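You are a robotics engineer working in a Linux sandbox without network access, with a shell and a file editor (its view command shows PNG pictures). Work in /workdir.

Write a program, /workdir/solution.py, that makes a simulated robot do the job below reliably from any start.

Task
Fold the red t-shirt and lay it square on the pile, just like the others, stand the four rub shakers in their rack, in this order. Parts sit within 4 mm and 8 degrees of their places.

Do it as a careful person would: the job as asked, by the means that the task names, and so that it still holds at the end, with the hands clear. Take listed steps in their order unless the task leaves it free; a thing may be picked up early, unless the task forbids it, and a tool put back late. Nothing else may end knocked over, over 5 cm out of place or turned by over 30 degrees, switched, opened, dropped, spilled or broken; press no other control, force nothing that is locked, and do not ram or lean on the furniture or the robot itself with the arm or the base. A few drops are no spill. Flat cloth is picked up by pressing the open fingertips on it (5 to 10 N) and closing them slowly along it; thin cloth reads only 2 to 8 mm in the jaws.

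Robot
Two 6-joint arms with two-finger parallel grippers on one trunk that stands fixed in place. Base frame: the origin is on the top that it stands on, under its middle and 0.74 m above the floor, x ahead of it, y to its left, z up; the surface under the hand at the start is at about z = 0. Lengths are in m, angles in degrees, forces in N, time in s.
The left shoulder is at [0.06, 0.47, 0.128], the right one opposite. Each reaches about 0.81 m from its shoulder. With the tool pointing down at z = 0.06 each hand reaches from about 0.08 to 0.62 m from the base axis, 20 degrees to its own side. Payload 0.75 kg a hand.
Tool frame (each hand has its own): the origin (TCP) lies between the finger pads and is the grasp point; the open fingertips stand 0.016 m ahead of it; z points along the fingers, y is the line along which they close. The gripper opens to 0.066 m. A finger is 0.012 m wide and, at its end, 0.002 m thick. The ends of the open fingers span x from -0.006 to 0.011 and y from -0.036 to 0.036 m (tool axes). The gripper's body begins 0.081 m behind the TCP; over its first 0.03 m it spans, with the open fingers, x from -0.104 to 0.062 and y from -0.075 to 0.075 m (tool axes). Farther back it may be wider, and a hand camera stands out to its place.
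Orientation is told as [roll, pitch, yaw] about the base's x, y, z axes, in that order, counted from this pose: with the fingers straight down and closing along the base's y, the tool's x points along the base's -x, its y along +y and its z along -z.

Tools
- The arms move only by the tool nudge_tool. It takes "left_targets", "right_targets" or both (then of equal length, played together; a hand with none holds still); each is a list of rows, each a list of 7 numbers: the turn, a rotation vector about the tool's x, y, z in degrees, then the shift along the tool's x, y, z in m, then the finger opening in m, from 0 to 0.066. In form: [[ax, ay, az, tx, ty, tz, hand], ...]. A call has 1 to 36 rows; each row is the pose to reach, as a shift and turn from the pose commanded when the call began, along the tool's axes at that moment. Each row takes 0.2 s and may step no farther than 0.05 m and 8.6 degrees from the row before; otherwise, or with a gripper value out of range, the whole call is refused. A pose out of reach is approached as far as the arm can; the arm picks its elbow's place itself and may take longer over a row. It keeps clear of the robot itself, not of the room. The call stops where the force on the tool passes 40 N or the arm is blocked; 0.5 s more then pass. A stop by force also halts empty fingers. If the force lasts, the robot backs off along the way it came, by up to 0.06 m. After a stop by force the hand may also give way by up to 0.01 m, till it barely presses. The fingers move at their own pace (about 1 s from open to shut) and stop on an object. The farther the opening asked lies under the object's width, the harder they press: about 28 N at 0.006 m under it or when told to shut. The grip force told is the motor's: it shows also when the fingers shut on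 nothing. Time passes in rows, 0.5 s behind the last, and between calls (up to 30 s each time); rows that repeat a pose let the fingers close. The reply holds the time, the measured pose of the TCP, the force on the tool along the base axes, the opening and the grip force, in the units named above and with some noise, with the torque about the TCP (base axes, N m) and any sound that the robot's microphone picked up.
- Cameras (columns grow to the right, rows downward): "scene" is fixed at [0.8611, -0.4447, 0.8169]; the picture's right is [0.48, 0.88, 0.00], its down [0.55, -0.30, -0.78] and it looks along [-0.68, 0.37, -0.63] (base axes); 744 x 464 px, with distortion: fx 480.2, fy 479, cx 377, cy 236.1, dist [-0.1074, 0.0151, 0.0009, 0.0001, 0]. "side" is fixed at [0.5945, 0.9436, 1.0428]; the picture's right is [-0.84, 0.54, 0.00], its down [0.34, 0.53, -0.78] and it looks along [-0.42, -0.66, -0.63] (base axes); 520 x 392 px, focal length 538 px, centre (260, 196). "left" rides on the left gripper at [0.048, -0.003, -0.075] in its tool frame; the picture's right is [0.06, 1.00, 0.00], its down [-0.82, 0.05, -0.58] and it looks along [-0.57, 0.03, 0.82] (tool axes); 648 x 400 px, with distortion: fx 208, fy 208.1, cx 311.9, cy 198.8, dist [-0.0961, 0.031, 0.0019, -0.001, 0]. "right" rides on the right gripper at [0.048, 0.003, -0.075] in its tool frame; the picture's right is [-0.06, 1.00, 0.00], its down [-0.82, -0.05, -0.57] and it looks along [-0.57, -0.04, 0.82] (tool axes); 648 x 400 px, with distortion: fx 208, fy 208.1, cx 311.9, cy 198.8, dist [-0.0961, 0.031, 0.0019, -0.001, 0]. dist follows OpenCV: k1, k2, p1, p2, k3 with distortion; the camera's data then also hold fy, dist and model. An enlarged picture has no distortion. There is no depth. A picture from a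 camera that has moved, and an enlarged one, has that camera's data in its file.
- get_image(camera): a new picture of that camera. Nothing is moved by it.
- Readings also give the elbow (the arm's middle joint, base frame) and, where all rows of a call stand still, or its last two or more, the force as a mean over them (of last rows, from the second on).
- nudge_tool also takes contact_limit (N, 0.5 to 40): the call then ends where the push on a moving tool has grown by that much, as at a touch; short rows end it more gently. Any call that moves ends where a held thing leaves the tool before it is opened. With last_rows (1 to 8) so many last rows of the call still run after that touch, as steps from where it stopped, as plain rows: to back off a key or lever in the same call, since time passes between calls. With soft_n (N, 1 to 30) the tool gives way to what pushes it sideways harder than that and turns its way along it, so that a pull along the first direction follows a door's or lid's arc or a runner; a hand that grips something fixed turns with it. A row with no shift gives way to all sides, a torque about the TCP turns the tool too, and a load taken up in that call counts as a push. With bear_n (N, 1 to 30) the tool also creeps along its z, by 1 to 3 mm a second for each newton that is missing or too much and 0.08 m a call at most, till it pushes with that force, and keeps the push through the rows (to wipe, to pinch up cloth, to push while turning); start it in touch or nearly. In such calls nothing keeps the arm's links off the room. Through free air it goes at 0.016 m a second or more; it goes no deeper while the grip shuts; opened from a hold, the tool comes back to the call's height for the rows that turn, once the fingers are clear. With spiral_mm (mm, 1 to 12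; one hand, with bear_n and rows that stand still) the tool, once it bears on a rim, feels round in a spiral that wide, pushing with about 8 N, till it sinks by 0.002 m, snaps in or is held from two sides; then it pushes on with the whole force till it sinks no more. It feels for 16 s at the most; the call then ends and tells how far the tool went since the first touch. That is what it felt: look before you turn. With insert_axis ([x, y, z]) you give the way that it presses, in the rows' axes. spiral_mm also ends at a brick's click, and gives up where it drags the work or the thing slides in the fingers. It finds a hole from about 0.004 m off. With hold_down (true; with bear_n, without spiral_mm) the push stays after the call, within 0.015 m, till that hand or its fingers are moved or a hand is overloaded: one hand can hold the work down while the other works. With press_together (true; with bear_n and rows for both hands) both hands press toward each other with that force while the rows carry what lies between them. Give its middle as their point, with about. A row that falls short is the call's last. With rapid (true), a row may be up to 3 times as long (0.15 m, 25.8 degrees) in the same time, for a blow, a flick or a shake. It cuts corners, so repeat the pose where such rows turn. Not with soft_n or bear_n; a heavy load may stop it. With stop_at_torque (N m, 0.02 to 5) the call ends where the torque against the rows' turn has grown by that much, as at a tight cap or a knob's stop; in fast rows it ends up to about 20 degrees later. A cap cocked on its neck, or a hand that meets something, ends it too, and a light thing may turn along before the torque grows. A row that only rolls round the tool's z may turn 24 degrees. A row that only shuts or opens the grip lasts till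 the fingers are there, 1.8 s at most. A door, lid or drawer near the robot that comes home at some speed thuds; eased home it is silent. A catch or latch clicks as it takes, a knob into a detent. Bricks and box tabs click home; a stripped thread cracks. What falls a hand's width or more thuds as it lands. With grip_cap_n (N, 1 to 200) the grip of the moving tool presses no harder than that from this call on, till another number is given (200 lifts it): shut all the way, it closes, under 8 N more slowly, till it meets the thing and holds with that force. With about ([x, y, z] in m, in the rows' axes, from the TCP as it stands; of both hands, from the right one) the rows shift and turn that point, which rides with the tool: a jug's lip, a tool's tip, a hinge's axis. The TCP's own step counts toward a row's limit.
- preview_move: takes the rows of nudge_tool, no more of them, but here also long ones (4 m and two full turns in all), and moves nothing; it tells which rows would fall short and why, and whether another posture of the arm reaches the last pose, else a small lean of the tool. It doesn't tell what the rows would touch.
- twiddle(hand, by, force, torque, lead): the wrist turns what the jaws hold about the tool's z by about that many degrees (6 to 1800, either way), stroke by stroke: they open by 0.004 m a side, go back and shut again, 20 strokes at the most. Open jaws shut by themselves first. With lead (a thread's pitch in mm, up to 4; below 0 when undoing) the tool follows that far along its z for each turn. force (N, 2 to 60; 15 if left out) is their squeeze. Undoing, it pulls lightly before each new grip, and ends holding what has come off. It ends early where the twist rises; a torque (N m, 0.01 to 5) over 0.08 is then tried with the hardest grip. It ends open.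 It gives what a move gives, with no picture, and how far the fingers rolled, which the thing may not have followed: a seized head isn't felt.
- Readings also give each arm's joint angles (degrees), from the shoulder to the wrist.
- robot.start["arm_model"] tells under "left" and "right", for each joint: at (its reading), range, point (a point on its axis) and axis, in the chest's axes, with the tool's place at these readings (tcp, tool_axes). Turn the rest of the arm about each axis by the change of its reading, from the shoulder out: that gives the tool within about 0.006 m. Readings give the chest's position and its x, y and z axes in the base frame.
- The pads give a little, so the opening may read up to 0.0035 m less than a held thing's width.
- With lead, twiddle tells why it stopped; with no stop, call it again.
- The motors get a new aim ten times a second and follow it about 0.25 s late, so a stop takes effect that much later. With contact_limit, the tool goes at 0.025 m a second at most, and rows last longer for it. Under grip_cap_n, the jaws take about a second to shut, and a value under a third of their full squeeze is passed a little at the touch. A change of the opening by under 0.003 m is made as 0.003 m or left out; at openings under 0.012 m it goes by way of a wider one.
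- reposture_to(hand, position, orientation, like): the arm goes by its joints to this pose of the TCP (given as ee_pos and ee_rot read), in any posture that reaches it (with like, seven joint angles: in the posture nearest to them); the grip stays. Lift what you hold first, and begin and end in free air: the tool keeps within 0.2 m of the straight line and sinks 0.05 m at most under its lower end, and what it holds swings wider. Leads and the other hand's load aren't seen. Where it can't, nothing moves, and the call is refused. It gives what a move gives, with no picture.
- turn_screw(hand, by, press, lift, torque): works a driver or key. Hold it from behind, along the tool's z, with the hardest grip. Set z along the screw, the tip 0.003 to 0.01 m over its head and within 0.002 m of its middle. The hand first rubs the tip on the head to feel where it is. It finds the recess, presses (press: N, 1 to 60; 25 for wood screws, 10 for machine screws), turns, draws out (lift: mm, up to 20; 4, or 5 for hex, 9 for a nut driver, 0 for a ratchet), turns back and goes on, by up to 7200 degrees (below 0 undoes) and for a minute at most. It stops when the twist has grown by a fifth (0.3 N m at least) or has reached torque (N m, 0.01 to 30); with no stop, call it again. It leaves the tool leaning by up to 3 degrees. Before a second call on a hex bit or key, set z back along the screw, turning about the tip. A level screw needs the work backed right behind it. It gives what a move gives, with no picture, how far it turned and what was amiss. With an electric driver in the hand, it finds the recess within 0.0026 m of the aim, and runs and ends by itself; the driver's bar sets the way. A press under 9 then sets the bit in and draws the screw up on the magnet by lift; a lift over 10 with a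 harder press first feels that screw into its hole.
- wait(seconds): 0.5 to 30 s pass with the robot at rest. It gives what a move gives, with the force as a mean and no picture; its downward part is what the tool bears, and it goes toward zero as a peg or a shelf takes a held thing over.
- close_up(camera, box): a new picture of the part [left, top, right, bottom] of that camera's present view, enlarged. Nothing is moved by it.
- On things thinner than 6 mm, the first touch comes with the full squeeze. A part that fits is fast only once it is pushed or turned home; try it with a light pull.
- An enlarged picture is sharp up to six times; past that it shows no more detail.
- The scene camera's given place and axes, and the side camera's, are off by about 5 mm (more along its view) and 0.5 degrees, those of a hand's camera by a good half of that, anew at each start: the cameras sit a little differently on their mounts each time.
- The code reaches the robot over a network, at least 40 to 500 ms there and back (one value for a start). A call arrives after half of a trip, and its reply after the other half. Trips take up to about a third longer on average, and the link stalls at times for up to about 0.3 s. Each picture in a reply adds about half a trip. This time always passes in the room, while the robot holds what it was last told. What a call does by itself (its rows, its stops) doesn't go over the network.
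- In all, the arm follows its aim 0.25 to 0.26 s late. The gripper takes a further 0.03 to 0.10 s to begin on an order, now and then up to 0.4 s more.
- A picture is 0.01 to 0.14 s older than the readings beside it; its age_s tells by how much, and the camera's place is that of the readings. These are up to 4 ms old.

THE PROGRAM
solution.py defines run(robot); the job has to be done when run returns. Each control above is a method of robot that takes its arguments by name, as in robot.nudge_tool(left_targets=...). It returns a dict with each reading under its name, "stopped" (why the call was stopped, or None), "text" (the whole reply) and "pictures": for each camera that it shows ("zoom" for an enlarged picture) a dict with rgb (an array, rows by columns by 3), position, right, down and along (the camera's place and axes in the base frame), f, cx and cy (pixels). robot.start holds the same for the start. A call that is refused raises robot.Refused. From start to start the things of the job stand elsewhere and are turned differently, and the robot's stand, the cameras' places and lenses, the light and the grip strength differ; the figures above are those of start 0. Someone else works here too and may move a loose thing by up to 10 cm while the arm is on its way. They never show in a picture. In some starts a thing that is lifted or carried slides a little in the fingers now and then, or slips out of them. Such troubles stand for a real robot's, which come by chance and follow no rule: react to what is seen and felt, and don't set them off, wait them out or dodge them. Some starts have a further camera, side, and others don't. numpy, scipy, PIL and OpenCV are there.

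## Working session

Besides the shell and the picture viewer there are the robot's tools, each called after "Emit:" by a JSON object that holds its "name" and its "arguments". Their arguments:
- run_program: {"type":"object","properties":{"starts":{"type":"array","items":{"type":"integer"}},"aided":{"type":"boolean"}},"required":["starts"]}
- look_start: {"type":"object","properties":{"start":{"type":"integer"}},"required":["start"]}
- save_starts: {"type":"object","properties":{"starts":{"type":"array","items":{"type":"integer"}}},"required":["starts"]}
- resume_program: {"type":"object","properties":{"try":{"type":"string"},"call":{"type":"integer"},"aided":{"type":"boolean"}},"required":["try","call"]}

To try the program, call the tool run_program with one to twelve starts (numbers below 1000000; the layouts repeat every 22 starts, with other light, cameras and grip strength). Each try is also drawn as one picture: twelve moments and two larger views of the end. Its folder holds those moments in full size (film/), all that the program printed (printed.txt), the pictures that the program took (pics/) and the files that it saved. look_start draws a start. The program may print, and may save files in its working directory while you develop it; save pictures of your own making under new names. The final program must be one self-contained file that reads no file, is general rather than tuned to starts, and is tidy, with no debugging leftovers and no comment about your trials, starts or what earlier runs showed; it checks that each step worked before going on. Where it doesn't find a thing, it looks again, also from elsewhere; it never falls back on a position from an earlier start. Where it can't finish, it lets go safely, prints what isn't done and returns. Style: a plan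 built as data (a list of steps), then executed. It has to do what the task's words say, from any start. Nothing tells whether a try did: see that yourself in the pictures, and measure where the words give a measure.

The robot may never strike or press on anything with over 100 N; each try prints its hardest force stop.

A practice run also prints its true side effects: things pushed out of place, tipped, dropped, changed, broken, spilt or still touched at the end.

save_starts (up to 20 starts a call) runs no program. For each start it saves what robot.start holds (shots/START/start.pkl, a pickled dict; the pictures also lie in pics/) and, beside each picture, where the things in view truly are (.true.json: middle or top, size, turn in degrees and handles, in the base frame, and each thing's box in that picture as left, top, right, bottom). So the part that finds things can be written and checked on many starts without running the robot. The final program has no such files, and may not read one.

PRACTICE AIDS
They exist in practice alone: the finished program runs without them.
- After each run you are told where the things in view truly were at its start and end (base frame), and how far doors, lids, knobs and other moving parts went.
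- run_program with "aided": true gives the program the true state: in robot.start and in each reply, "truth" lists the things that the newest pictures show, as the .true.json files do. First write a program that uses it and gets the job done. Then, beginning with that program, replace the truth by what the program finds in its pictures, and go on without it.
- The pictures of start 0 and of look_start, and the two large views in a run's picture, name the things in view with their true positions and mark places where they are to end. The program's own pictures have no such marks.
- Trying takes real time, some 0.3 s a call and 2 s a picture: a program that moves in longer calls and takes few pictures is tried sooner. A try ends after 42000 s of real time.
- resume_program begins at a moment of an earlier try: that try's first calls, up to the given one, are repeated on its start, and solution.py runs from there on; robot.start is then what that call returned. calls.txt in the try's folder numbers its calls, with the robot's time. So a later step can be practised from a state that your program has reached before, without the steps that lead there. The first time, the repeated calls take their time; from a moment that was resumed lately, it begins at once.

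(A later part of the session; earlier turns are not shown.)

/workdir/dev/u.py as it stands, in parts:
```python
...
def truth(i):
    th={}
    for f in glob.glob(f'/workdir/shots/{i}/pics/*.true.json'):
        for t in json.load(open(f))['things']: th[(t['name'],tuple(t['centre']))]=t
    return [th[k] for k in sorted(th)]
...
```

```bash
cd /workdir; ls; ls dev; wc -l dev/*.py
```

```text
dev
pics
runs
shots
solution.py
start0
L.py
a_geom.py
b_arm.py
c_view.py
cal.py
d_cal.py
e1.py
e2.py
e3.py
fit.pkl
fr.py
lib0.py
mk
ov.py
reg.py
reg2.py
reg3.py
sag.py
sh.py
sheet.py
t1.py
t2.py
t3.py
t4.py
t5.py
u.py
   11 dev/L.py
  100 dev/a_geom.py
  261 dev/b_arm.py
   92 dev/c_view.py
   60 dev/cal.py
  114 dev/d_cal.py
   19 dev/e1.py
   23 dev/e2.py
   20 dev/e3.py
   19 dev/fr.py
  107 dev/lib0.py
   15 dev/ov.py
   44 dev/reg.py
   28 dev/reg2.py
   33 dev/reg3.py
   21 dev/sag.py
   12 dev/sh.py
   11 dev/sheet.py
   14 dev/t1.py
   22 dev/t2.py
   12 dev/t3.py
   17 dev/t4.py
   13 dev/t5.py
   23 dev/u.py
 1091 total
```

```bash
cd /workdir/dev; cat a_geom.py b_arm.py
```

```text
"""Fold the t-shirt onto the pile, then stand the four rub shakers in their rack.

Lengths are in metres and angles in degrees, except joint angles, which are in
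radians. A pose is a 4x4 matrix in the base frame. A "true" pose is a reading
corrected by the arm's error model, which is fitted from pictures at the outset.
"""
from dataclasses import dataclass

import cv2
import numpy as np
from scipy.spatial.transform import Rotation

X, Y, Z = np.eye(3)
HANDS = ("left", "right")
FINGERS_DOWN = np.diag([-1.0, 1.0, -1.0])
FINGERTIP = 0.016          # the fingertips stand this far ahead of the TCP
WIDE_OPEN = 0.066
TRAVEL_HEIGHT = 0.17       # an empty hand clears everything on the table


class Trouble(Exception):
    """A step cannot be finished."""


# ---------------------------------------------------------------- geometry

def unit(vector):
    return np.asarray(vector, float) / (np.linalg.norm(vector) + 1e-12)


def turn(axis, degrees):
    return Rotation.from_rotvec(np.asarray(axis, float) * np.radians(degrees)).as_matrix()


def turn_between(first, second):
    """Rotation vector, in the first pose's axes, that leads to the second pose."""
    return Rotation.from_matrix(first[:3, :3].T @ second[:3, :3]).as_rotvec(degrees=True)


def heading(degrees):
    return turn(Z, degrees) @ X


def bearing(vector):
    return float(np.degrees(np.arctan2(vector[1], vector[0])))


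def wrap(degrees):
    return (degrees + 180.0) % 360.0 - 180.0


def at_height(point, height):
    return np.array([point[0], point[1], height])


def pose(position, rotation):
    matrix = np.eye(4)
    matrix[:3, :3], matrix[:3, 3] = rotation, position
    return matrix


def shifted(matrix, shift):
    return pose(matrix[:3, 3] + shift, matrix[:3, :3])


def blend(first, second, share):
    rotation = first[:3, :3] @ turn(turn_between(first, second), share)
    return pose(first[:3, 3] + share * (second[:3, 3] - first[:3, 3]), rotation)


def pointing_down(yaw, lean=0.0, toward=0.0):
    """Tool rotation with the fingers leaning from straight down toward a bearing."""
    return turn(heading(toward - 90.0), lean) @ turn(Z, yaw) @ FINGERS_DOWN


def tip_pose(tip, rotation):
    return pose(tip - FINGERTIP * rotation[:, 2], rotation)


def tip_of(matrix):
    return matrix[:3, 3] + FINGERTIP * matrix[:3, 2]


@dataclass
class Frame:
    """A place and direction on the table: u runs along the bearing, v to its left."""
    origin: np.ndarray
    yaw: float

    def point(self, u, v, z=0.0):
        return at_height(self.origin, z) + turn(Z, self.yaw) @ [u, v, 0.0]

    def local(self, points):
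        return (np.asarray(points)[..., :2] - self.origin[:2]) @ turn(Z, self.yaw)[:2, :2]

    def world(self, points, z=0.0):
        flat = np.asarray(points) @ turn(Z, self.yaw)[:2, :2].T + self.origin[:2]
        return np.concatenate([flat, np.full(flat.shape[:-1] + (1,), z)], -1)


# ---------------------------------------------------------------- one arm

class Arm:
    """Kinematics of one arm, with its sag, its friction and the error of its readings.

    The joints are: swing about the vertical, dip of the upper arm, bend of the
    elbow, roll of the forearm, pitch of the wrist and spin of the tool.
    """

    AXES = (Z, Y, Y, X, Y, X)
    TOOL = np.array([[0.0, 0.0, 1.0], [0.0, 1.0, 0.0], [-1.0, 0.0, 0.0]])
    LOWEST = np.radians([-150, -175, 22, -100, 12, -168])
    HIGHEST = np.radians([150, -11, 162, 100, 120, 168])
    SAG = np.radians([0, 0.085, 0.16, 0.9, 0.3, 0])           # per N m of gravity
    FRICTION = np.radians([0.23, 0.42, 0.48, 0.1, 0.1, 0.3])
    # Spread of: joint offsets, flex under gravity, camera shift, camera turn.
    ERROR_SPREAD = np.r_[np.radians([1.5, 1.5, 1.5, 3.5, 2.5, 2.5, 0.1, 0.15, 0.6, 0.5]),
                         [0.0022] * 3, np.radians([0.25] * 3)]

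    def __init__(self, model, chest):
        points = np.array(model["point"])
        self.shoulder = points[1] + chest
        self.upper = np.linalg.norm(points[3] - points[1])
        self.fore = np.linalg.norm(points[5] - points[3])
        self.hand = np.linalg.norm(np.array(model["tcp"]) - points[5])
        self.error = np.zeros(len(self.ERROR_SPREAD))
        self.mount = None            # told pose of the hand camera in the tool's frame
        self.read = None             # last reading of the TCP
        self.sent = None             # pose that the motors were last told, in readings' terms
        self.aim = None              # true pose that the arm was last sent to
        self.lag = np.zeros(6)       # side of its friction band that each joint is on
        self.grip = WIDE_OPEN

    def chain(self, joints):
        """Point and axis of each joint, and the pose of the TCP."""
        place, rotation, points, axes = self.shoulder, np.eye(3), [], []
        for axis, angle, link in zip(self.AXES, joints, (0, self.upper, self.fore, 0, 0, self.hand)):
            points.append(place)
            axes.append(rotation @ axis)
            rotation = rotation @ cv2.Rodrigues(axis * angle)[0]
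            place = place + link * rotation[:, 0]
        return np.array(points), np.array(axes), pose(place, rotation @ self.TOOL)

    def joints(self, target):
        """Joint angles, elbow up, for a pose; the arm is stretched if it is too far."""
        wrist = target[:3, 3] - self.hand * target[:3, 2] - self.shoulder
        span = np.linalg.norm(wrist)
        cosine = (span ** 2 - self.upper ** 2 - self.fore ** 2) / (2 * self.upper * self.fore)
        bend = np.arccos(np.clip(cosine, -1, 1))
        swing = np.arctan2(wrist[1], wrist[0])
        dip = -np.arcsin(wrist[2] / span) - np.arctan2(self.fore * np.sin(bend),
                                                        self.upper + self.fore * np.cos(bend))
        forearm = turn(Z, np.degrees(swing)) @ turn(Y, np.degrees(dip + bend))
        rest = forearm.T @ target[:3, :3] @ self.TOOL.T
        return np.array([swing, dip, bend, np.arctan2(rest[1, 0], -rest[2, 0]),
                         np.arccos(np.clip(rest[0, 0], -1, 1)), np.arctan2(rest[0, 1], rest[0, 2])])

    def gravity(self, joints):
        """Rough torque of the arm's weight about each joint."""
        points, axes, tool = self.chain(joints)
        weights = ((7.8, (points[1] + points[2]) / 2, 1), (6.9, (points[2] + points[4]) / 2, 2),
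                   (2.0, points[4], 4), (6.9, (tool @ [-0.015, 0, -0.11, 1])[:3], 5))
        torque = np.zeros(6)
        for weight, centre, last in weights:
            lever = centre - points[:last + 1]
            torque[:last + 1] += weight * (lever[:, 0] * axes[:last + 1, 1] - lever[:, 1] * axes[:last + 1, 0])
        return torque

    def misreading(self, joints, error=None):
        error = self.error if error is None else error
        return error[:6] + np.r_[0, error[6:10], 0] * self.gravity(joints)

    def true_pose(self, read=None, error=None):
        joints = self.joints(self.read if read is None else read)
        return self.chain(joints + self.misreading(joints, error))[2]

    def true_camera(self, told, error=None):
        """True pose of the hand camera, given the pose that came with its picture."""
        error = self.error if error is None else error
        mount = pose(self.mount[:3, 3] + error[10:13], cv2.Rodrigues(error[13:])[0] @ self.mount[:3, :3])
        return self.true_pose(told @ np.linalg.inv(self.mount), error) @ mount

    def motor_joints(self, target):
        """Joint angles that the motors must be told to bring the TCP to a true pose."""
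        joints = self.joints(target)
        return joints - self.misreading(joints) - self.SAG * self.gravity(joints)

    def reaches(self, target):
        true, told = self.joints(target), self.motor_joints(target)
        return bool(true[2] > self.LOWEST[2] and (told > self.LOWEST).all() and (told < self.HIGHEST).all())

    def outward(self, point):
        return bearing(point - self.shoulder)

    def distance(self, point):
        return float(np.linalg.norm((point - self.shoulder)[:2]))

    def upright(self, tip, rotation):
        """Fingertip pose, leaning outward no more than it takes to be within reach."""
        for lean in np.arange(0.0, 50.0, 1.0):
            target = tip_pose(tip, turn(heading(self.outward(tip) - 90.0), lean) @ rotation)
            if self.reaches(target):
                return target
        raise Trouble(f"the place {np.round(tip, 2)} is out of reach")


# ---------------------------------------------------------------- the robot

class Rig:
    """The robot's controls, in true base-frame poses."""

    ROWS_PER_CALL = 36
    ROW_TURN = 7.0

    def __init__(self, robot):
        self.robot = robot
        start = robot.start
        self.arms = {hand: Arm(start["arm_model"][hand], np.array(start["chest position"]))
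                     for hand in HANDS}
        self.fixed_cameras = [name for name in start["pictures"] if name not in HANDS]
        self.note(start)
        for hand, arm in self.arms.items():
            arm.mount = np.linalg.inv(arm.read) @ View(start["pictures"][hand]).told
            self.resume_from_reading(hand)

    def note(self, reply):
        self.reply = reply
        for hand, arm in self.arms.items():
            rotation = Rotation.from_euler("xyz", reply[hand + "_ee_rot"], degrees=True).as_matrix()
            arm.read = pose(reply[hand + "_ee_pos"], rotation @ FINGERS_DOWN)

    def opening(self, hand):
        return self.reply[hand + "_gripper_width"]

    def where(self, hand):
        return self.arms[hand].true_pose()

    def look(self, camera):
        picture = self.robot.get_image(camera=camera)["pictures"][camera]
        return View(picture, self.arms.get(camera))

    def wait(self, seconds):
        self.note(self.robot.wait(seconds=seconds))

    def play(self, rows, **options):
        """Play rows of (true pose, opening) for each hand; False if the robot stopped early."""
        orders = {hand: self._orders(self.arms[hand], rows[hand]) for hand in rows}
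        total = len(next(iter(rows.values())))
        done = 0
        while done < total:
            count = min(self._rows_that_fit(self.arms[hand], orders[hand][done:]) for hand in rows)
            targets = {hand + "_targets": [self._row(self.arms[hand], *order)
                                           for order in orders[hand][done:done + count]] for hand in rows}
            self.note(self.robot.nudge_tool(**targets, **options))
            done += count
            fell_short = any("out of reach" in key for key in self.reply)
            for hand in rows:
                arm = self.arms[hand]
                (arm.sent, arm.grip), arm.aim = orders[hand][done - 1], rows[hand][done - 1][0]
                if self.reply["stopped"] or fell_short:
                    self.resume_from_reading(hand)
            if self.reply["stopped"] or fell_short:
                return False
        return True

    @staticmethod
    def _orders(arm, rows):
        """Motor poses for rows of true poses, each joint led by its friction."""
        orders, before = [], arm.motor_joints(arm.aim)
        for target, grip in rows:
            joints = arm.motor_joints(target)
            arm.lag = np.clip(arm.lag + (joints - before) / np.radians(0.15), -1, 1)
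            orders.append((arm.chain(joints + arm.lag * arm.FRICTION)[2], grip))
            before = joints
        return orders

    def _rows_that_fit(self, arm, orders):
        for count, (target, _) in enumerate(orders[:self.ROWS_PER_CALL]):
            if np.linalg.norm(turn_between(arm.sent, target)) > 160:
                return count
        return min(len(orders), self.ROWS_PER_CALL)

    @staticmethod
    def _row(arm, target, grip):
        shift = arm.sent[:3, :3].T @ (target[:3, 3] - arm.sent[:3, 3])
        return [*turn_between(arm.sent, target).tolist(), *shift.tolist(), float(grip)]

    def resume_from_reading(self, hand):
        """Take the arm's reading as its aim, after the robot has changed the aim by itself."""
        arm = self.arms[hand]
        arm.aim = arm.true_pose()
        arm.sent = arm.chain(arm.motor_joints(arm.aim) + arm.lag * arm.FRICTION)[2]

    def rows(self, start, waypoints, step):
        """Rows for each hand along straight lines through waypoints of (pose, opening)."""
        rows = {hand: [] for hand in waypoints}
        before = dict(start)
        for leg in zip(*waypoints.values()):
            after = dict(zip(waypoints, leg))
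            count = max(max(np.linalg.norm(after[hand][0][:3, 3] - before[hand][0][:3, 3]) / step,
                            np.linalg.norm(turn_between(before[hand][0], after[hand][0])) / self.ROW_TURN, 1)
                        for hand in rows)
            for share in np.linspace(0, 1, int(np.ceil(count)) + 1)[1:]:
                for hand in rows:
                    (first, was), (second, grip) = before[hand], after[hand]
                    rows[hand].append((blend(first, second, share), was + share * (grip - was)))
            before = after
        return rows

    def follow(self, paths, step=0.03, grip=None, **options):
        """Move hands together along straight lines through their lists of poses."""
        for hand in paths:
            self.resume_from_reading(hand)
        start = {hand: (self.arms[hand].aim, self.arms[hand].grip) for hand in paths}
        waypoints = {hand: [(target, self.arms[hand].grip if grip is None else grip) for target in path]
                     for hand, path in paths.items()}
        return self.play(self.rows(start, waypoints, step), **options)

    def set_grip(self, hands, openings, **options):
        """Keep the hands still while their fingers go through a list of openings."""
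        return self.play({hand: [(self.arms[hand].aim, grip) for grip in openings] for hand in hands}, **options)

    def settle(self, targets, tolerance=0.002, tries=3):
        """Correct what friction has left between the hands and their target poses."""
        for _ in range(tries):
            off = {hand: [target] for hand, target in targets.items()
                   if np.linalg.norm(self.where(hand)[:3, 3] - target[:3, 3]) > tolerance
                   or np.linalg.norm(turn_between(self.where(hand), target)) > 1.2}
            if not off:
                return
            self.follow(off, step=0.01)

    def travel(self, targets, height=TRAVEL_HEIGHT, grip=None):
        """Rise to a clear height, swing over by the joints and come down to the target poses."""
        paths = {}
        for hand, target in targets.items():
            arm = self.arms[hand]
            first, last = (self._raised(arm, end, height) for end in (arm.true_pose(), target))
            over = np.linspace(arm.joints(first), arm.joints(last), 25)
            paths[hand] = [arm.true_pose()] + [arm.chain(joints)[2] for joints in over] + [target]
        paths = {hand: self._even_steps(path) for hand, path in paths.items()}
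        longest = max(map(len, paths.values()))
        paths = {hand: path + path[-1:] * (longest - len(path)) for hand, path in paths.items()}
        if not self.follow(paths, step=0.04, grip=grip):
            raise Trouble(f"a move was cut short: {self.reply['stopped'] or 'out of reach'}")

    @staticmethod
    def _raised(arm, start, height):
        tip = tip_of(start)
        return start if tip[2] >= height else arm.upright(at_height(tip, height), start[:3, :3])

    def _even_steps(self, path):
        """The same path, in as few poses as the limits of a row allow."""
        effort = np.cumsum([0] + [max(np.linalg.norm(b[:3, 3] - a[:3, 3]) / 0.036,
                                      np.linalg.norm(turn_between(a, b)) / (self.ROW_TURN - 0.3), 1e-6)
                                  for a, b in zip(path, path[1:])])
        marks = np.interp(np.linspace(0, effort[-1], int(effort[-1]) + 2)[1:], effort, np.arange(len(path)))
        legs = np.minimum(marks.astype(int), len(path) - 2)
        return [blend(path[leg], path[leg + 1], mark - leg) for leg, mark in zip(legs, marks)]
```

```bash
cd /workdir/dev; cat c_view.py d_cal.py; cat L.py u.py mk sh.py
```

```text
# ---------------------------------------------------------------- pictures

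class View:
    """One picture with its camera, and its colours measured against the table's."""

    def __init__(self, picture, arm=None):
        self.arm = arm
        self.rgb = np.asarray(picture["rgb"])
        axes = np.array([picture["right"], picture["down"], picture["along"]], float).T
        self.told = pose(picture["position"], Rotation.from_matrix(axes).as_matrix())
        self.focal = np.array([picture["f"], picture.get("fy") or picture["f"]], float)
        self.centre = np.array([picture["cx"], picture["cy"]], float) - 0.5
        self.lens = np.array(picture.get("dist") if picture.get("dist") is not None else np.zeros(5), float)
        self.pose = arm.true_camera(self.told) if arm else self.told
        self.colour = cv2.GaussianBlur(self.rgb.astype(np.float32), (0, 0), 0.8) + 2
        relative = np.log(self.colour / self._table_colour())
        self.light = relative[..., 1]
        self.redness = relative[..., 0] - relative[..., 1]
        self.blueness = relative[..., 2] - relative[..., 1]

    def _table_colour(self):
        """The commonest bright, pale colour where the camera looks at the table's plane."""
        grid = np.stack(np.meshgrid(np.arange(-0.1, 0.5, 0.008), np.arange(-0.7, 0.7, 0.008), [0.0]), -1)
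        seen = self.sample(self.colour, grid[:, :, 0]).reshape(-1, 3)
        seen = seen[np.isfinite(seen[:, 0])]
        for pixels in (seen, self.colour.reshape(-1, 3)[::17]):
            pale = pixels[(pixels[:, 0] < 1.28 * pixels[:, 1]) & (pixels[:, 1] > 75)]
            if len(pale) > 30:
                return np.median(pale[pale[:, 1] >= np.percentile(pale[:, 1], 35)], 0)
        return np.array([165.0, 153.0, 132.0], np.float32)

    def project(self, points):
        """Pixels of base-frame points; far off the picture for points out of sight."""
        local = (np.asarray(points) - self.pose[:3, 3]) @ self.pose[:3, :3]
        x, y = np.moveaxis(local[..., :2] / np.maximum(local[..., 2:], 1e-4), -1, 0)
        k1, k2, p1, p2, k3 = self.lens
        square = np.minimum(x * x + y * y, 5.0)
        radial = 1 + square * (k1 + square * (k2 + square * k3))
        bent = np.stack([x * radial + 2 * p1 * x * y + p2 * (square + 2 * x * x),
                         y * radial + 2 * p2 * x * y + p1 * (square + 2 * y * y)], -1)
        return np.where((square < 5.0)[..., None], bent * self.focal + self.centre, -1e3)

    def rays(self, pixels):
        """Directions, in the camera's axes and of depth 1, through pixels."""
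        bent = (np.asarray(pixels, float) - self.centre) / self.focal
        k1, k2, p1, p2, k3 = self.lens
        x, y = bent.T
        for _ in range(12):
            square = x * x + y * y
            radial = 1 + square * (k1 + square * (k2 + square * k3))
            x, y = ((bent[:, 0] - 2 * p1 * x * y - p2 * (square + 2 * x * x)) / radial,
                    (bent[:, 1] - 2 * p2 * x * y - p1 * (square + 2 * y * y)) / radial)
        return np.stack([x, y, np.ones(len(x))], -1)

    def on_plane(self, rays, height):
        """Where rays meet a level plane, and at what depth."""
        directions = rays @ self.pose[:3, :3].T
        depth = (height - self.pose[2, 3]) / np.minimum(directions[:, 2], -0.02)
        return self.pose[:3, 3] + directions * depth[:, None], depth

    def sample(self, image, points):
        """Values of an image at a two-dimensional array of points; NaN out of sight."""
        pixels = self.project(points).astype(np.float32)
        return cv2.remap(image.astype(np.float32), pixels[..., 0], pixels[..., 1], cv2.INTER_LINEAR,
                         borderMode=cv2.BORDER_CONSTANT, borderValue=(np.nan,) * 4)

    def red(self):
        return (self.redness > 0.33) & (self.blueness > -0.13) & (self.colour[..., 0] > 35)

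    def table(self):
        return (abs(self.redness) < 0.14) & (self.blueness > -0.15) & (self.light > -0.55)

    def outline(self, inside, contrast):
        """Sub-pixel points where a coloured region borders on the table; contrast is high within it."""
        inside = cv2.morphologyEx(inside.astype(np.uint8), cv2.MORPH_OPEN, np.ones((3, 3)))
        contours = [c[::2, 0] for c in cv2.findContours(inside, cv2.RETR_LIST, cv2.CHAIN_APPROX_NONE)[0]
                    if len(c) > 40]
        if not contours:
            return np.zeros((0, 2))
        points = np.vstack(contours)
        slope = np.gradient(cv2.GaussianBlur(inside.astype(np.float32), (0, 0), 1.5))
        normals = -np.stack([slope[axis][points[:, 1], points[:, 0]] for axis in (1, 0)], -1)
        normals /= np.linalg.norm(normals, axis=1, keepdims=True) + 1e-9
        across = (points[:, None] + np.arange(-4, 4.1, 0.5)[:, None] * normals[:, None]).astype(np.float32)
        profile, within, beyond = (cv2.remap(image.astype(np.float32), across[..., 0], across[..., 1], cv2.INTER_LINEAR)
                                   for image in (contrast, inside, self.table()))
        drop = profile[:, :1] - profile[:, -1:]
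        edge = 0.5 * np.clip((profile - profile[:, -1:]) / np.maximum(drop, 1e-3), 0, 1).sum(1) - 4.25
        good = (within[:, 0] > 0.9) & (beyond[:, -1] > 0.9) & (drop[:, 0] > 8)
        return (points + edge[:, None] * normals)[good]


# ---------------------------------------------------------------- the flat shirt, and calibration on it

# Half of the garment's pattern: u runs from the back of the neck to the hem, v across.
HALF_PATTERN = np.array([
    (-0.0015, 0.0), (-0.0025, 0.0147), (-0.0047, 0.0263), (-0.0083, 0.0377), (-0.0142, 0.0464),
    (-0.0149, 0.0513), (-0.0049, 0.0619), (0.0204, 0.1221), (0.0315, 0.1486), (0.0527, 0.189),
    (0.0842, 0.2408), (0.1695, 0.1868), (0.152, 0.1505), (0.3861, 0.1497)])
PATTERN = np.vstack([HALF_PATTERN, (HALF_PATTERN * [1, -1])[:0:-1]])
CLOTH_HEIGHT = 0.003


def to_outline(points, corners):
    """Signed distance of points from a polygon (positive outside), and its normals there."""
    sides = np.roll(corners, -1, 0) - corners
    normals = np.stack([-sides[:, 1], sides[:, 0]], -1) / np.linalg.norm(sides, axis=1, keepdims=True)
    offsets = points[:, None] - corners
    offsets = offsets - np.clip((offsets * sides).sum(2) / (sides ** 2).sum(1), 0, 1)[..., None] * sides
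    outward = (offsets * normals).sum(2)
    nearest = (np.linalg.norm(offsets, axis=2) - 1e-6 * abs(outward)).argmin(1)
    each = np.arange(len(points))
    return np.linalg.norm(offsets[each, nearest], axis=1) * np.sign(outward[each, nearest]), normals[nearest]


def spot_shirt(views):
    """Rough frame of the flat shirt, by laying its pattern over what is red on the table; or None."""
    cell = 0.008
    xs, ys = np.arange(-0.1, 0.7, cell), np.arange(-0.7, 0.7, cell)
    grid = np.stack(np.meshgrid(xs, ys, [CLOTH_HEIGHT], indexing="ij"), -1)[:, :, 0]
    votes = sum(np.nan_to_num(view.sample(1.0 * view.red() - view.table(), grid)) * (0.4 if view.arm else 1.0)
                for view in views)
    votes = np.clip(votes, -1, 1).astype(np.float32)
    span = np.arange(-40, 41) * cell
    around = np.stack(np.meshgrid(span, span, indexing="ij"), -1)
    middle = np.array([0.19, 0.0])
    best = (0.0, None)
    for yaw in np.arange(-45.0, 46.0, 3.0):
        distance = to_outline(Frame(np.zeros(3), yaw).local(around).reshape(-1, 2) + middle, PATTERN)[0]
        stencil = np.where(distance < 0, 1.0, np.where(distance < 0.05, -1.0, 0.0)).reshape(around.shape[:2])
        match = cv2.filter2D(votes, -1, stencil.astype(np.float32), borderType=cv2.BORDER_CONSTANT)
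        row, column = np.unravel_index(match.argmax(), match.shape)
        if match[row, column] / abs(stencil).sum() > best[0]:
            origin = np.array([xs[row], ys[column], 0.0]) - middle[0] * heading(yaw)
            best = (match[row, column] / abs(stencil).sum(), Frame(origin, yaw))
    return best[1] if best[0] > 0.3 else None


def cloth_rays(view):
    """Rays through the points where red cloth borders on the table."""
    return view.rays(view.outline(view.red(), view.colour[..., 0] - view.colour[..., 1]))


def outline_misfit(view, rays, shirt):
    """Pixel distances of rays from the shirt's pattern, with their slopes in the camera's
    shift and turn and in the shirt's shift and turn."""
    points, depth = view.on_plane(rays, CLOTH_HEIGHT)
    distance, normals = to_outline(shirt.local(points), PATTERN)
    normals = normals @ turn(Z, shirt.yaw)[:2, :2].T
    sight = points - view.pose[:3, 3]
    planes = np.c_[normals, -(sight[:, :2] * normals).sum(1) / sight[:, 2]]
    scale = view.focal[0] / depth / np.linalg.norm((planes @ view.pose[:3, :3])[:, :2], axis=1)
    lever = points - shirt.origin
    by_shirt = -np.c_[normals, lever[:, 0] * normals[:, 1] - lever[:, 1] * normals[:, 0]]
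    misfit = (distance - 0.0012 * abs(planes[:, 2])) * scale + 0.6
    return misfit, np.c_[planes, np.cross(sight, planes)] * scale[:, None], by_shirt * scale[:, None]


def camera_slopes(view):
    """How a hand camera shifts and turns with each term of its arm's error."""
    slopes = []
    for nudge in np.eye(len(view.arm.error)) * 1e-4:
        moved = view.arm.true_camera(view.told, view.arm.error + nudge)
        spin = Rotation.from_matrix(moved[:3, :3] @ view.pose[:3, :3].T).as_rotvec()
        slopes.append(np.r_[moved[:3, 3] - view.pose[:3, 3], spin] / 1e-4)
    return np.array(slopes).T


def calibrate(arms, views, shirt):
    """Fit both arms' errors and the shirt's frame to the shirt's outline in hand-camera views.

    Returns the frame and, for each arm, the share of outline points that fit.
    """
    size = len(Arm.ERROR_SPREAD)
    prior = np.diag(1 / np.r_[np.tile(Arm.ERROR_SPREAD, len(arms)), 0.05, 0.05, 0.2] ** 2)
    wobble = np.diag(1 / np.r_[[0.0006] * 3, [np.radians(0.12)] * 3] ** 2)
    sightings = []
    for view in views:
        rays = cloth_rays(view)
        points, depth = view.on_plane(rays, CLOTH_HEIGHT)
        near = (to_outline(shirt.local(points), PATTERN)[0] < 0.03 + 0.15 * depth) & (depth < 0.75)
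        sightings.append((view, rays[near], arms.index(view.arm), camera_slopes(view)))
    for reach in (25, 18, 12, 9, 6, 4, 3, 2, 1.5, 1, 1, 1):
        normal = prior.copy()
        pull = prior @ np.r_[np.concatenate([arm.error for arm in arms]), 0, 0, 0]
        fitting = [[] for _ in arms]
        for view, rays, index, slopes in sightings:
            misfit, by_camera, by_shirt = outline_misfit(view, rays, shirt)
            fitting[index].extend(abs(misfit) < 2.5)
            jacobian = np.zeros((len(rays), len(prior)))
            jacobian[:, index * size:(index + 1) * size], jacobian[:, -3:] = by_camera @ slopes, by_shirt
            weight = 0.1 / reach ** 2 / (1 + (misfit / reach) ** 2) ** 2
            # Each view may be off by a little play of its own, which is eliminated here.
            coupling = jacobian.T @ (by_camera * weight[:, None])
            own = coupling @ np.linalg.inv(by_camera.T @ (by_camera * weight[:, None]) + wobble)
            normal += jacobian.T @ (jacobian * weight[:, None]) - own @ coupling.T
            pull += jacobian.T @ (weight * misfit) - own @ by_camera.T @ (weight * misfit)
        change = -np.linalg.solve(normal, pull)
        for index, arm in enumerate(arms):
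            arm.error = arm.error + change[index * size:(index + 1) * size]
        shirt = Frame(shirt.origin + [change[-3], change[-2], 0], shirt.yaw + np.degrees(change[-1]))
        for view in views:
            view.pose = view.arm.true_camera(view.told)
    return shirt, [float(np.mean(fits)) if len(fits) > 200 else 0.0 for fits in fitting]


import os
for _f in os.environ.get('M','a_geom b_arm c_view d_cal').split(): exec(compile(open(f'/workdir/dev/{_f}.py').read(),_f,'exec'))
import pickle,glob,json,sys,time
from u import start,truth,loadpic
np.set_printoptions(precision=2,suppress=True,linewidth=200)
def tframe(t):
    C=np.array(t['own_corners'])[:,:2]; n=np.array(t['neck'])[:2]; src=np.array([[.385,.1505],[.385,-.1505],[.079,-.23],[.079,.23],[0,0]]); dst=np.vstack([C,n])
    a=src-src.mean(0); b=dst-dst.mean(0); th=np.arctan2((a[:,0]*b[:,1]-a[:,1]*b[:,0]).sum(),(a*b).sum()); M=np.array([[np.cos(th),np.sin(th)],[-np.sin(th),np.cos(th)]])
    return Frame(np.r_[dst.mean(0)-src.mean(0)@M,0],np.degrees(th))
class Fake:
    def __init__(s,i): s.start=start(i)
import pickle,json,glob,os,numpy as np,cv2
from scipy.spatial.transform import Rotation as Rot
np.set_printoptions(precision=4,suppress=True,linewidth=200)
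def start(i): return pickle.load(open(f'/workdir/shots/{i}/start.pkl','rb'))
def truth(i):
    th={}
    for f in glob.glob(f'/workdir/shots/{i}/pics/*.true.json'):
        for t in json.load(open(f))['things']: th[(t['name'],tuple(t['centre']))]=t
    return [th[k] for k in sorted(th)]
def loadpic(p):
    p=p[:-4] if p.endswith('.png') else p
    d=json.load(open(p+'.json')); d['rgb']=cv2.imread(p+'.png')[:,:,::-1].copy(); return d
def proj(c,P):
    P=np.asarray(P,float); R=np.array([c['right'],c['down'],c['along']]); q=(P-np.array(c['position']))@R.T
    z=np.maximum(q[...,2],1e-3); x=q[...,0]/z; y=q[...,1]/z
    if c.get('dist') is not None:
        k1,k2,p1,p2,k3=c['dist']; r=np.minimum(x*x+y*y,6); g=1+k1*r+k2*r*r+k3*r**3
        x,y=x*g+2*p1*x*y+p2*(r+2*x*x),y*g+p1*(r+2*y*y)+2*p2*x*y
    return np.stack([c['cx']+c['f']*x,c['cy']+c.get('fy',c['f'])*y],-1)
def top(c,z=0,x=(-0.1,0.6),y=(-0.7,0.7),res=0.001):
    X,Y=np.meshgrid(np.arange(x[0],x[1],res),np.arange(y[0],y[1],res),indexing='ij')
    uv=proj(c,np.stack([X,Y,X*0+z],-1)).astype(np.float32)-0.5
    return cv2.remap(c['rgb'],uv[...,0],uv[...,1],cv2.INTER_LINEAR)
#!/bin/bash
cd /workdir/dev; cat "$@" > ../solution.py; date
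#!/usr/bin/env python3
"sh.py run cols [pattern/indices]: contact sheet of a run's pictures -> /tmp/a.png"
import sys,glob,cv2,numpy as np,os,re
run=sorted(glob.glob('/workdir/runs/%s'%(sys.argv[1] if 'start' in sys.argv[1] else sys.argv[1]+'*')))[-1]; cols=int(sys.argv[2]); fs=[f for f in sorted(glob.glob(run+'/pics/*.png')) if not os.path.basename(f).startswith('000')]
if len(sys.argv)>3 and sys.argv[3]: fs=[f for f in fs if re.search(sys.argv[3],os.path.basename(f))]
if len(sys.argv)>4: fs=eval('fs[%s]'%sys.argv[4])
W=min(1800//cols,744); H=int(W*.625); ims=[]
for f in fs:
    im=cv2.imread(f); k=min(W/im.shape[1],H/im.shape[0]); im=cv2.resize(im,None,fx=k,fy=k,interpolation=cv2.INTER_AREA); o=np.zeros((H,W,3),np.uint8); o[:im.shape[0],:im.shape[1]]=im[:H,:W]
    cv2.putText(o,os.path.basename(f)[:-4],(3,14),0,0.5,(0,255,255),1); ims.append(o)
while len(ims)%cols: ims.append(ims[0]*0)
cv2.imwrite(os.environ.get('O','/tmp/a.png'),np.vstack([np.hstack(ims[i:i+cols]) for i in range(0,len(ims),cols)]))
```

View /workdir/start0/pics/000_scene.png

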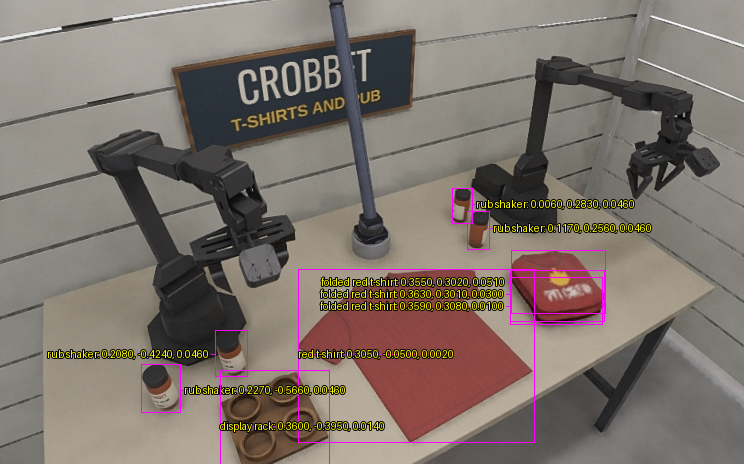

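```bash
cd /workdir/dev; python3 -c "
from u import *
for t in truth(2): print(json.dumps(t)[:900])
"; cat cal.py; cat t5.py; ls ../runs; cat e3.py
```

```text
{"name": "display rack", "centre": [0.36, -0.395, 0.014], "size": [0.156, 0.156, 0.028], "yaw": 90.0, "tilt": 0, "foot_top_z": [0.0, 0.028]}
{"name": "folded red t-shirt", "centre": [0.39, 0.347, 0.051], "size": [0.18, 0.199, 0.02], "yaw": 81.0, "tilt": 0, "foot_top_z": [0.041, 0.061], "box": [140, -7, 298, 178]}
{"name": "folded red t-shirt", "centre": [0.392, 0.353, 0.01], "size": [0.18, 0.199, 0.02], "yaw": 79.0, "tilt": 0, "foot_top_z": [-0.002, 0.022], "box": [197, 4, 304, 167]}
{"name": "folded red t-shirt", "centre": [0.397, 0.346, 0.03], "size": [0.18, 0.199, 0.02], "yaw": 82.0, "tilt": 0, "foot_top_z": [0.018, 0.043], "box": [271, 79, 293, 173]}
{"name": "red t-shirt", "centre": [0.305, -0.05, 0.002], "corners": [[0.212, -0.284, 0.003], [0.515, -0.194, 0.003], [0.505, 0.107, 0.002], [0.196, 0.176, 0.003]], "top_z": 0.008, "own_corners": [[0.505, 0.107, 0.002], [0.515, -0.194, 0.003], [0.212, -0.284, 0.003], [0.196, 0.176, 0.003]], "lies_open": 1.0, "neck": [0.125, -0.057, 0.002], "box": [-496, -294, 109, 160]}
{"name": "rub shaker", "centre": [0.11, 0.336, 0.046], "size": [0.046, 0.046, 0.092], "yaw": 127.0, "tilt": 0, "foot_top_z": [0.0, 0.092]}
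{"name": "rub shaker", "centre": [0.111, 0.206, 0.046], "size": [0.046, 0.046, 0.092], "yaw": -147.0, "tilt": 0, "foot_top_z": [0.0, 0.092]}
{"name": "rub shaker", "centre": [0.198, -0.483, 0.046], "size": [0.046, 0.046, 0.092], "yaw": -76.0, "tilt": 0, "foot_top_z": [0.0, 0.092]}
{"name": "rub shaker", "centre": [0.199, -0.374, 0.046], "size": [0.046, 0.046, 0.092], "yaw": -17.0, "tilt": 0, "foot_top_z": [0.0, 0.092]}
from u import *
from scipy.optimize import least_squares
HALF=[(0,0),(-.002,.022),(-.007,.039),(-.013,.049),(-.003,.056),(.023,.121),(.036,.147),(.056,.186),(.079,.228),(.087,.2335),(.166,.186),(.152,.150),(.385,.1505)]
def poly(half): h=np.array(half); return np.vstack([h,(h*[1,-1])[:0:-1]])
def sdist(Q,poly):
    A=poly; B=np.roll(poly,-1,0); d=B-A; L=(d*d).sum(1)
    t=np.clip(((Q[:,None]-A)*d).sum(2)/L,0,1); D=Q[:,None]-A-t[...,None]*d; k=(D*D).sum(2).argmin(1); i=np.arange(len(Q))
    n=np.stack([-d[:,1],d[:,0]],1)/np.sqrt(L)[:,None]; e=D[i,k]
    return np.linalg.norm(e,axis=1)*np.sign((e*n[k]).sum(1)),n[k],k
def rays(c,uv):
    K=np.array([[c['f'],0,c['cx']],[0,c.get('fy',c['f']),c['cy']],[0,0,1.]]); d=np.array(c.get('dist') if c.get('dist') is not None else [0]*5,float)
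    p=cv2.undistortPointsIter(np.array(uv,float).reshape(-1,1,2),K,d,None,None,(3,30,1e-6))[:,0] if hasattr(cv2,'undistortPointsIter') else cv2.undistortPoints(np.array(uv,float).reshape(-1,1,2),K,d,criteria=(3,30,1e-6))[:,0]
    return np.c_[p,np.ones(len(p))]
def edges(c,off=.5):
    a=cv2.GaussianBlur(c['rgb'].astype(np.float32),(0,0),.8)+2
    rg=np.log(a[...,0]/a[...,1]); bg=np.log(a[...,2]/a[...,1])
    m=((rg>.36)&(bg>-.27)&(a[...,0]>45)).astype(np.uint8); m=cv2.morphologyEx(m,cv2.MORPH_OPEN,np.ones((3,3)))
    cs,_=cv2.findContours(m,cv2.RETR_EXTERNAL,cv2.CHAIN_APPROX_NONE); cs=[k[:,0] for k in cs if len(k)>40]
    p=np.vstack(cs)[::2].astype(np.float32); s=cv2.GaussianBlur(m.astype(np.float32),(0,0),1.5); gy,gx=np.gradient(s)
    i=p.astype(int); n=-np.stack([gx[i[:,1],i[:,0]],gy[i[:,1],i[:,0]]],1); n/=np.linalg.norm(n,axis=1)[:,None]+1e-6
    t=np.arange(-4,4.01,.5,dtype=np.float32); q=(p[:,None]+t[None,:,None]*n[:,None]).astype(np.float32)
    v=cv2.remap(a,q[...,0],q[...,1],cv2.INTER_LINEAR); red=v[...,0]-v[...,1]
    H,W=m.shape; ok=(q.min(1)>1).all(1)&(q[...,0].max(1)<W-2)&(q[...,1].max(1)<H-2)&(v[:,-1,1]>1.45*v[:,0,1])&(np.log(v[:,-1,0]/v[:,-1,1])<.25)&(np.log(v[:,0,0]/v[:,0,1])>.45)
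    g=v[...,1]; w=np.clip((g-g[:,:1])/(g[:,-1:]-g[:,:1]+1e-3),0,1); w=np.clip((red-red[:,-1:])/(red[:,:1]-red[:,-1:]+1e-3),0,1)
    d=-4.25+w.sum(1)*.5
    return (p+d[:,None]*n)[ok]+off
def camR(c): return Rot.from_matrix(np.array([c['right'],c['down'],c['along']]).T).as_matrix()
def sframe(t):
    C=np.array(t['own_corners'])[:,:2]; n=np.array(t['neck'])[:2]; src=np.array([[.385,.1505],[.385,-.1505],[.079,-.23],[.079,.23],[0,0]]); dst=np.vstack([C,n])
    a=src-src.mean(0); b=dst-dst.mean(0); th=np.arctan2((a[:,0]*b[:,1]-a[:,1]*b[:,0]).sum(),(a*b).sum()); M=np.array([[np.cos(th),np.sin(th)],[-np.sin(th),np.cos(th)]])
    return dst.mean(0)-src.mean(0)@M,M
def hit(p,R,r,z=.003):
    d=r@R.T; t=(z-p[2])/np.minimum(d[:,2],-.05); return p+d*t[:,None],t
def fit(c,t,PL):
    o,M=sframe(t); r=rays(c,edges(c)); p0=np.array(c['position']); Rc=camR(c)
    Q,tt=hit(p0,Rc,r); d=sdist((Q[:,:2]-o)@M.T,PL)[0]; r=r[(d<.03+.15*tt)&(tt<.7)]
    x=np.zeros(6); Pr=np.diag(1/np.array([.03]*3+[.2]*3)**2)
    for s in (30,20,15,10,7,5,3,2,1.5,1,1,1,1,1):
        p,R=p0+x[:3],Rot.from_rotvec(x[3:]).as_matrix()@Rc
        Q,tt=hit(p,R,r); d,n,_=sdist((Q[:,:2]-o)@M.T,PL); n=n@M; v=Q-p
        N=np.c_[n,-(v[:,:2]*n).sum(1)/v[:,2]]; k=c['f']/np.linalg.norm(N,axis=1)/tt
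        J=np.c_[N,np.cross(v,N)]*k[:,None]; e=d*k; w=1/(1+(e/s)**2)**2/s**2
        H=J.T@(J*w[:,None])+Pr*10; x=x-np.linalg.solve(H,J.T@(w*e)+10*Pr@x)
    cov=np.linalg.inv(H-Pr*9.9)
    return dict(x=x,p=p,R=R,n=len(r),inl=(abs(e)<1.5).mean(),rms=np.median(abs(e)),sd=np.sqrt(np.diag(cov)),cov=cov,uv=(Q[:,:2]-o)@M.T,tt=tt,r=r,e=e)
if __name__=='__main__':
    out={}
    for f in sorted(glob.glob('/workdir/runs/006*/cal.pkl')):
        d=pickle.load(open(f,'rb')); L=[]
        for e in d['data']:
            s=fit(e['cam'],d['shirt'],poly(HALF)); e['cam'].pop('rgb'); L.append({**e,**s})
        out[f.split('/')[-2]]=dict(L=L,model=d['model'],shirt=d['shirt'])
    pickle.dump(out,open('fit.pkl','wb'))
    for e in out['006_start2']['L'][:0]: print(e['h'][0],e['n'],round(e['inl'],2),round(e['rms'],2),(e['x'][:3]*1000).round(1),np.degrees(e['x'][3:]).round(1),(e['sd'][:3]*1000).round(1),e['read'][e['h']+'_joint angles'])

    A=[e for o in out.values() for e in o['L']]; print(np.percentile([e['inl'] for e in A],[0,5,20,50]))
    uv=np.vstack([e['uv'][(abs(e['e'])<3)&(e['tt']<.3)] for e in A if e['inl']>.7]); uv[:,1]=abs(uv[:,1])
    im=np.full((700,1100,3),255,np.uint8); T=lambda p:np.int32(np.round((p+[.03,.02])*2500))
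    for p in T(uv): cv2.circle(im,tuple(map(int,p)),0,(0,0,200))
    cv2.polylines(im,[T(np.array(HALF))],False,(0,160,0)); cv2.imwrite('/tmp/a.png',im)
from L import *
for i in range(0,40,1):
    s=start(i); t=[t for t in truth(i) if t['name']=='red t-shirt'][0]; T=tframe(t); r=Rig(Fake(i))
    f=spot_shirt([View(s['pictures'][c],r.arms.get(c)) for c in ('scene','left','right')]); print(i,None if f is None else (np.round((f.origin-T.origin)[:2]*1000),round(f.yaw-T.yaw)),end='; ')
print()
for fn in sorted(glob.glob('/workdir/runs/006*/cal.pkl')):
    d=pickle.load(open(fn,'rb')); i=int(fn.split('start')[1].split('/')[0]); T=tframe(d['shirt']); res=[]
    for idx in (range(22),(0,5,7,8,10,12,13),(1,2,3,4,6,9,11)):
        r=Rig(Fake(i)); arms=list(r.arms.values()); t0=time.time()
        V=[View(e['cam'],r.arms[e['h']]) for k,e in enumerate(d['data']) if k%22 in idx]
        f,q=calibrate(arms,V,Frame(T.origin+[.01,-.01,0],T.yaw+2)); dt=time.time()-t0
        P=np.array([r.arms[h].true_pose(pose([x,sg*y,z],FINGERS_DOWN)) for h,sg in(('left',1),('right',-1)) for x,y,z in((.22,.17,.02),(.45,.1,.02),(.38,.36,.1),(.06,.3,.08))]); res.append(P)
        print(i,(f.origin-T.origin)[:2]*1000,round(f.yaw-T.yaw,2),np.round(q,2),'dp',np.linalg.norm((P-res[0])[:,:2,3],axis=1).round(4)*1000,'dz',((P-res[0])[::4,2,3]*1000).round(1),'dR',round(max(np.linalg.norm(turn_between(a,b)) for a,b in zip(P,res[0])),2),round(dt,1))
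003_start0
004_start7
005_start2
005_start20
005_start21
006_start13
006_start14
006_start2
006_start21
006_start24
006_start29
006_start4
006_start7
import pickle
def run(robot):
    b=Bot(robot); t=b.shirt(); S,yaw=frame(t); rng=np.random.default_rng(1); data=[]
    for h in ('left','right'): b.C[h]=(b.pos(h)+[0,0,.007],down(0))
    b.move('',sync=False,**{h:[(PARK[h],down(0))] for h in PARK})
    for h,sg in (('left',1),('right',-1)):
        n=0
        while n<22:
            low=n>=14
            T=S(rng.uniform(.1,.2),sg*rng.uniform(.13,.19)) if low or n%3 else S(rng.uniform(.05,.35),sg*rng.uniform(0,.15))
            R=down(-sg*45+rng.uniform(-100,100),rng.uniform(-20,20,2)*(.5 if low else 1)); d=rng.uniform(.13,.17) if low else rng.uniform(.28,.48)
            cam=T-d*(R@[-.15,0,.99]); P=cam-R@[.048,0,-.075]; W=P-.2*R[:,2]-BASE[h]
            if not .25<np.linalg.norm(W)<.56 or P[0]<.17 or P[2]<(.04 if low else .16): continue
            if low and (abs(P[1]-T[1])>.05 or P[0]<.19): continue
            up=lambda p:np.array([p[0],p[1],max(p[2],.16)])
            b.move('',sync=False,hold=2,**{h:[(up(b.C[h][0]),),(up(P),R),(P,)]})
            c=b.pic(h); n+=1
            data.append(dict(h=h,cam=c,cmd=b.C[h],read={k:v for k,v in b.last.items() if k not in('pictures','truth')}))
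        b.move('',sync=False,**{h:[(up(b.C[h][0]),),(PARK[h],down(0))]})
    pickle.dump(dict(data=data,shirt=t,model=robot.start['arm_model']),open('cal.pkl','wb'))
```

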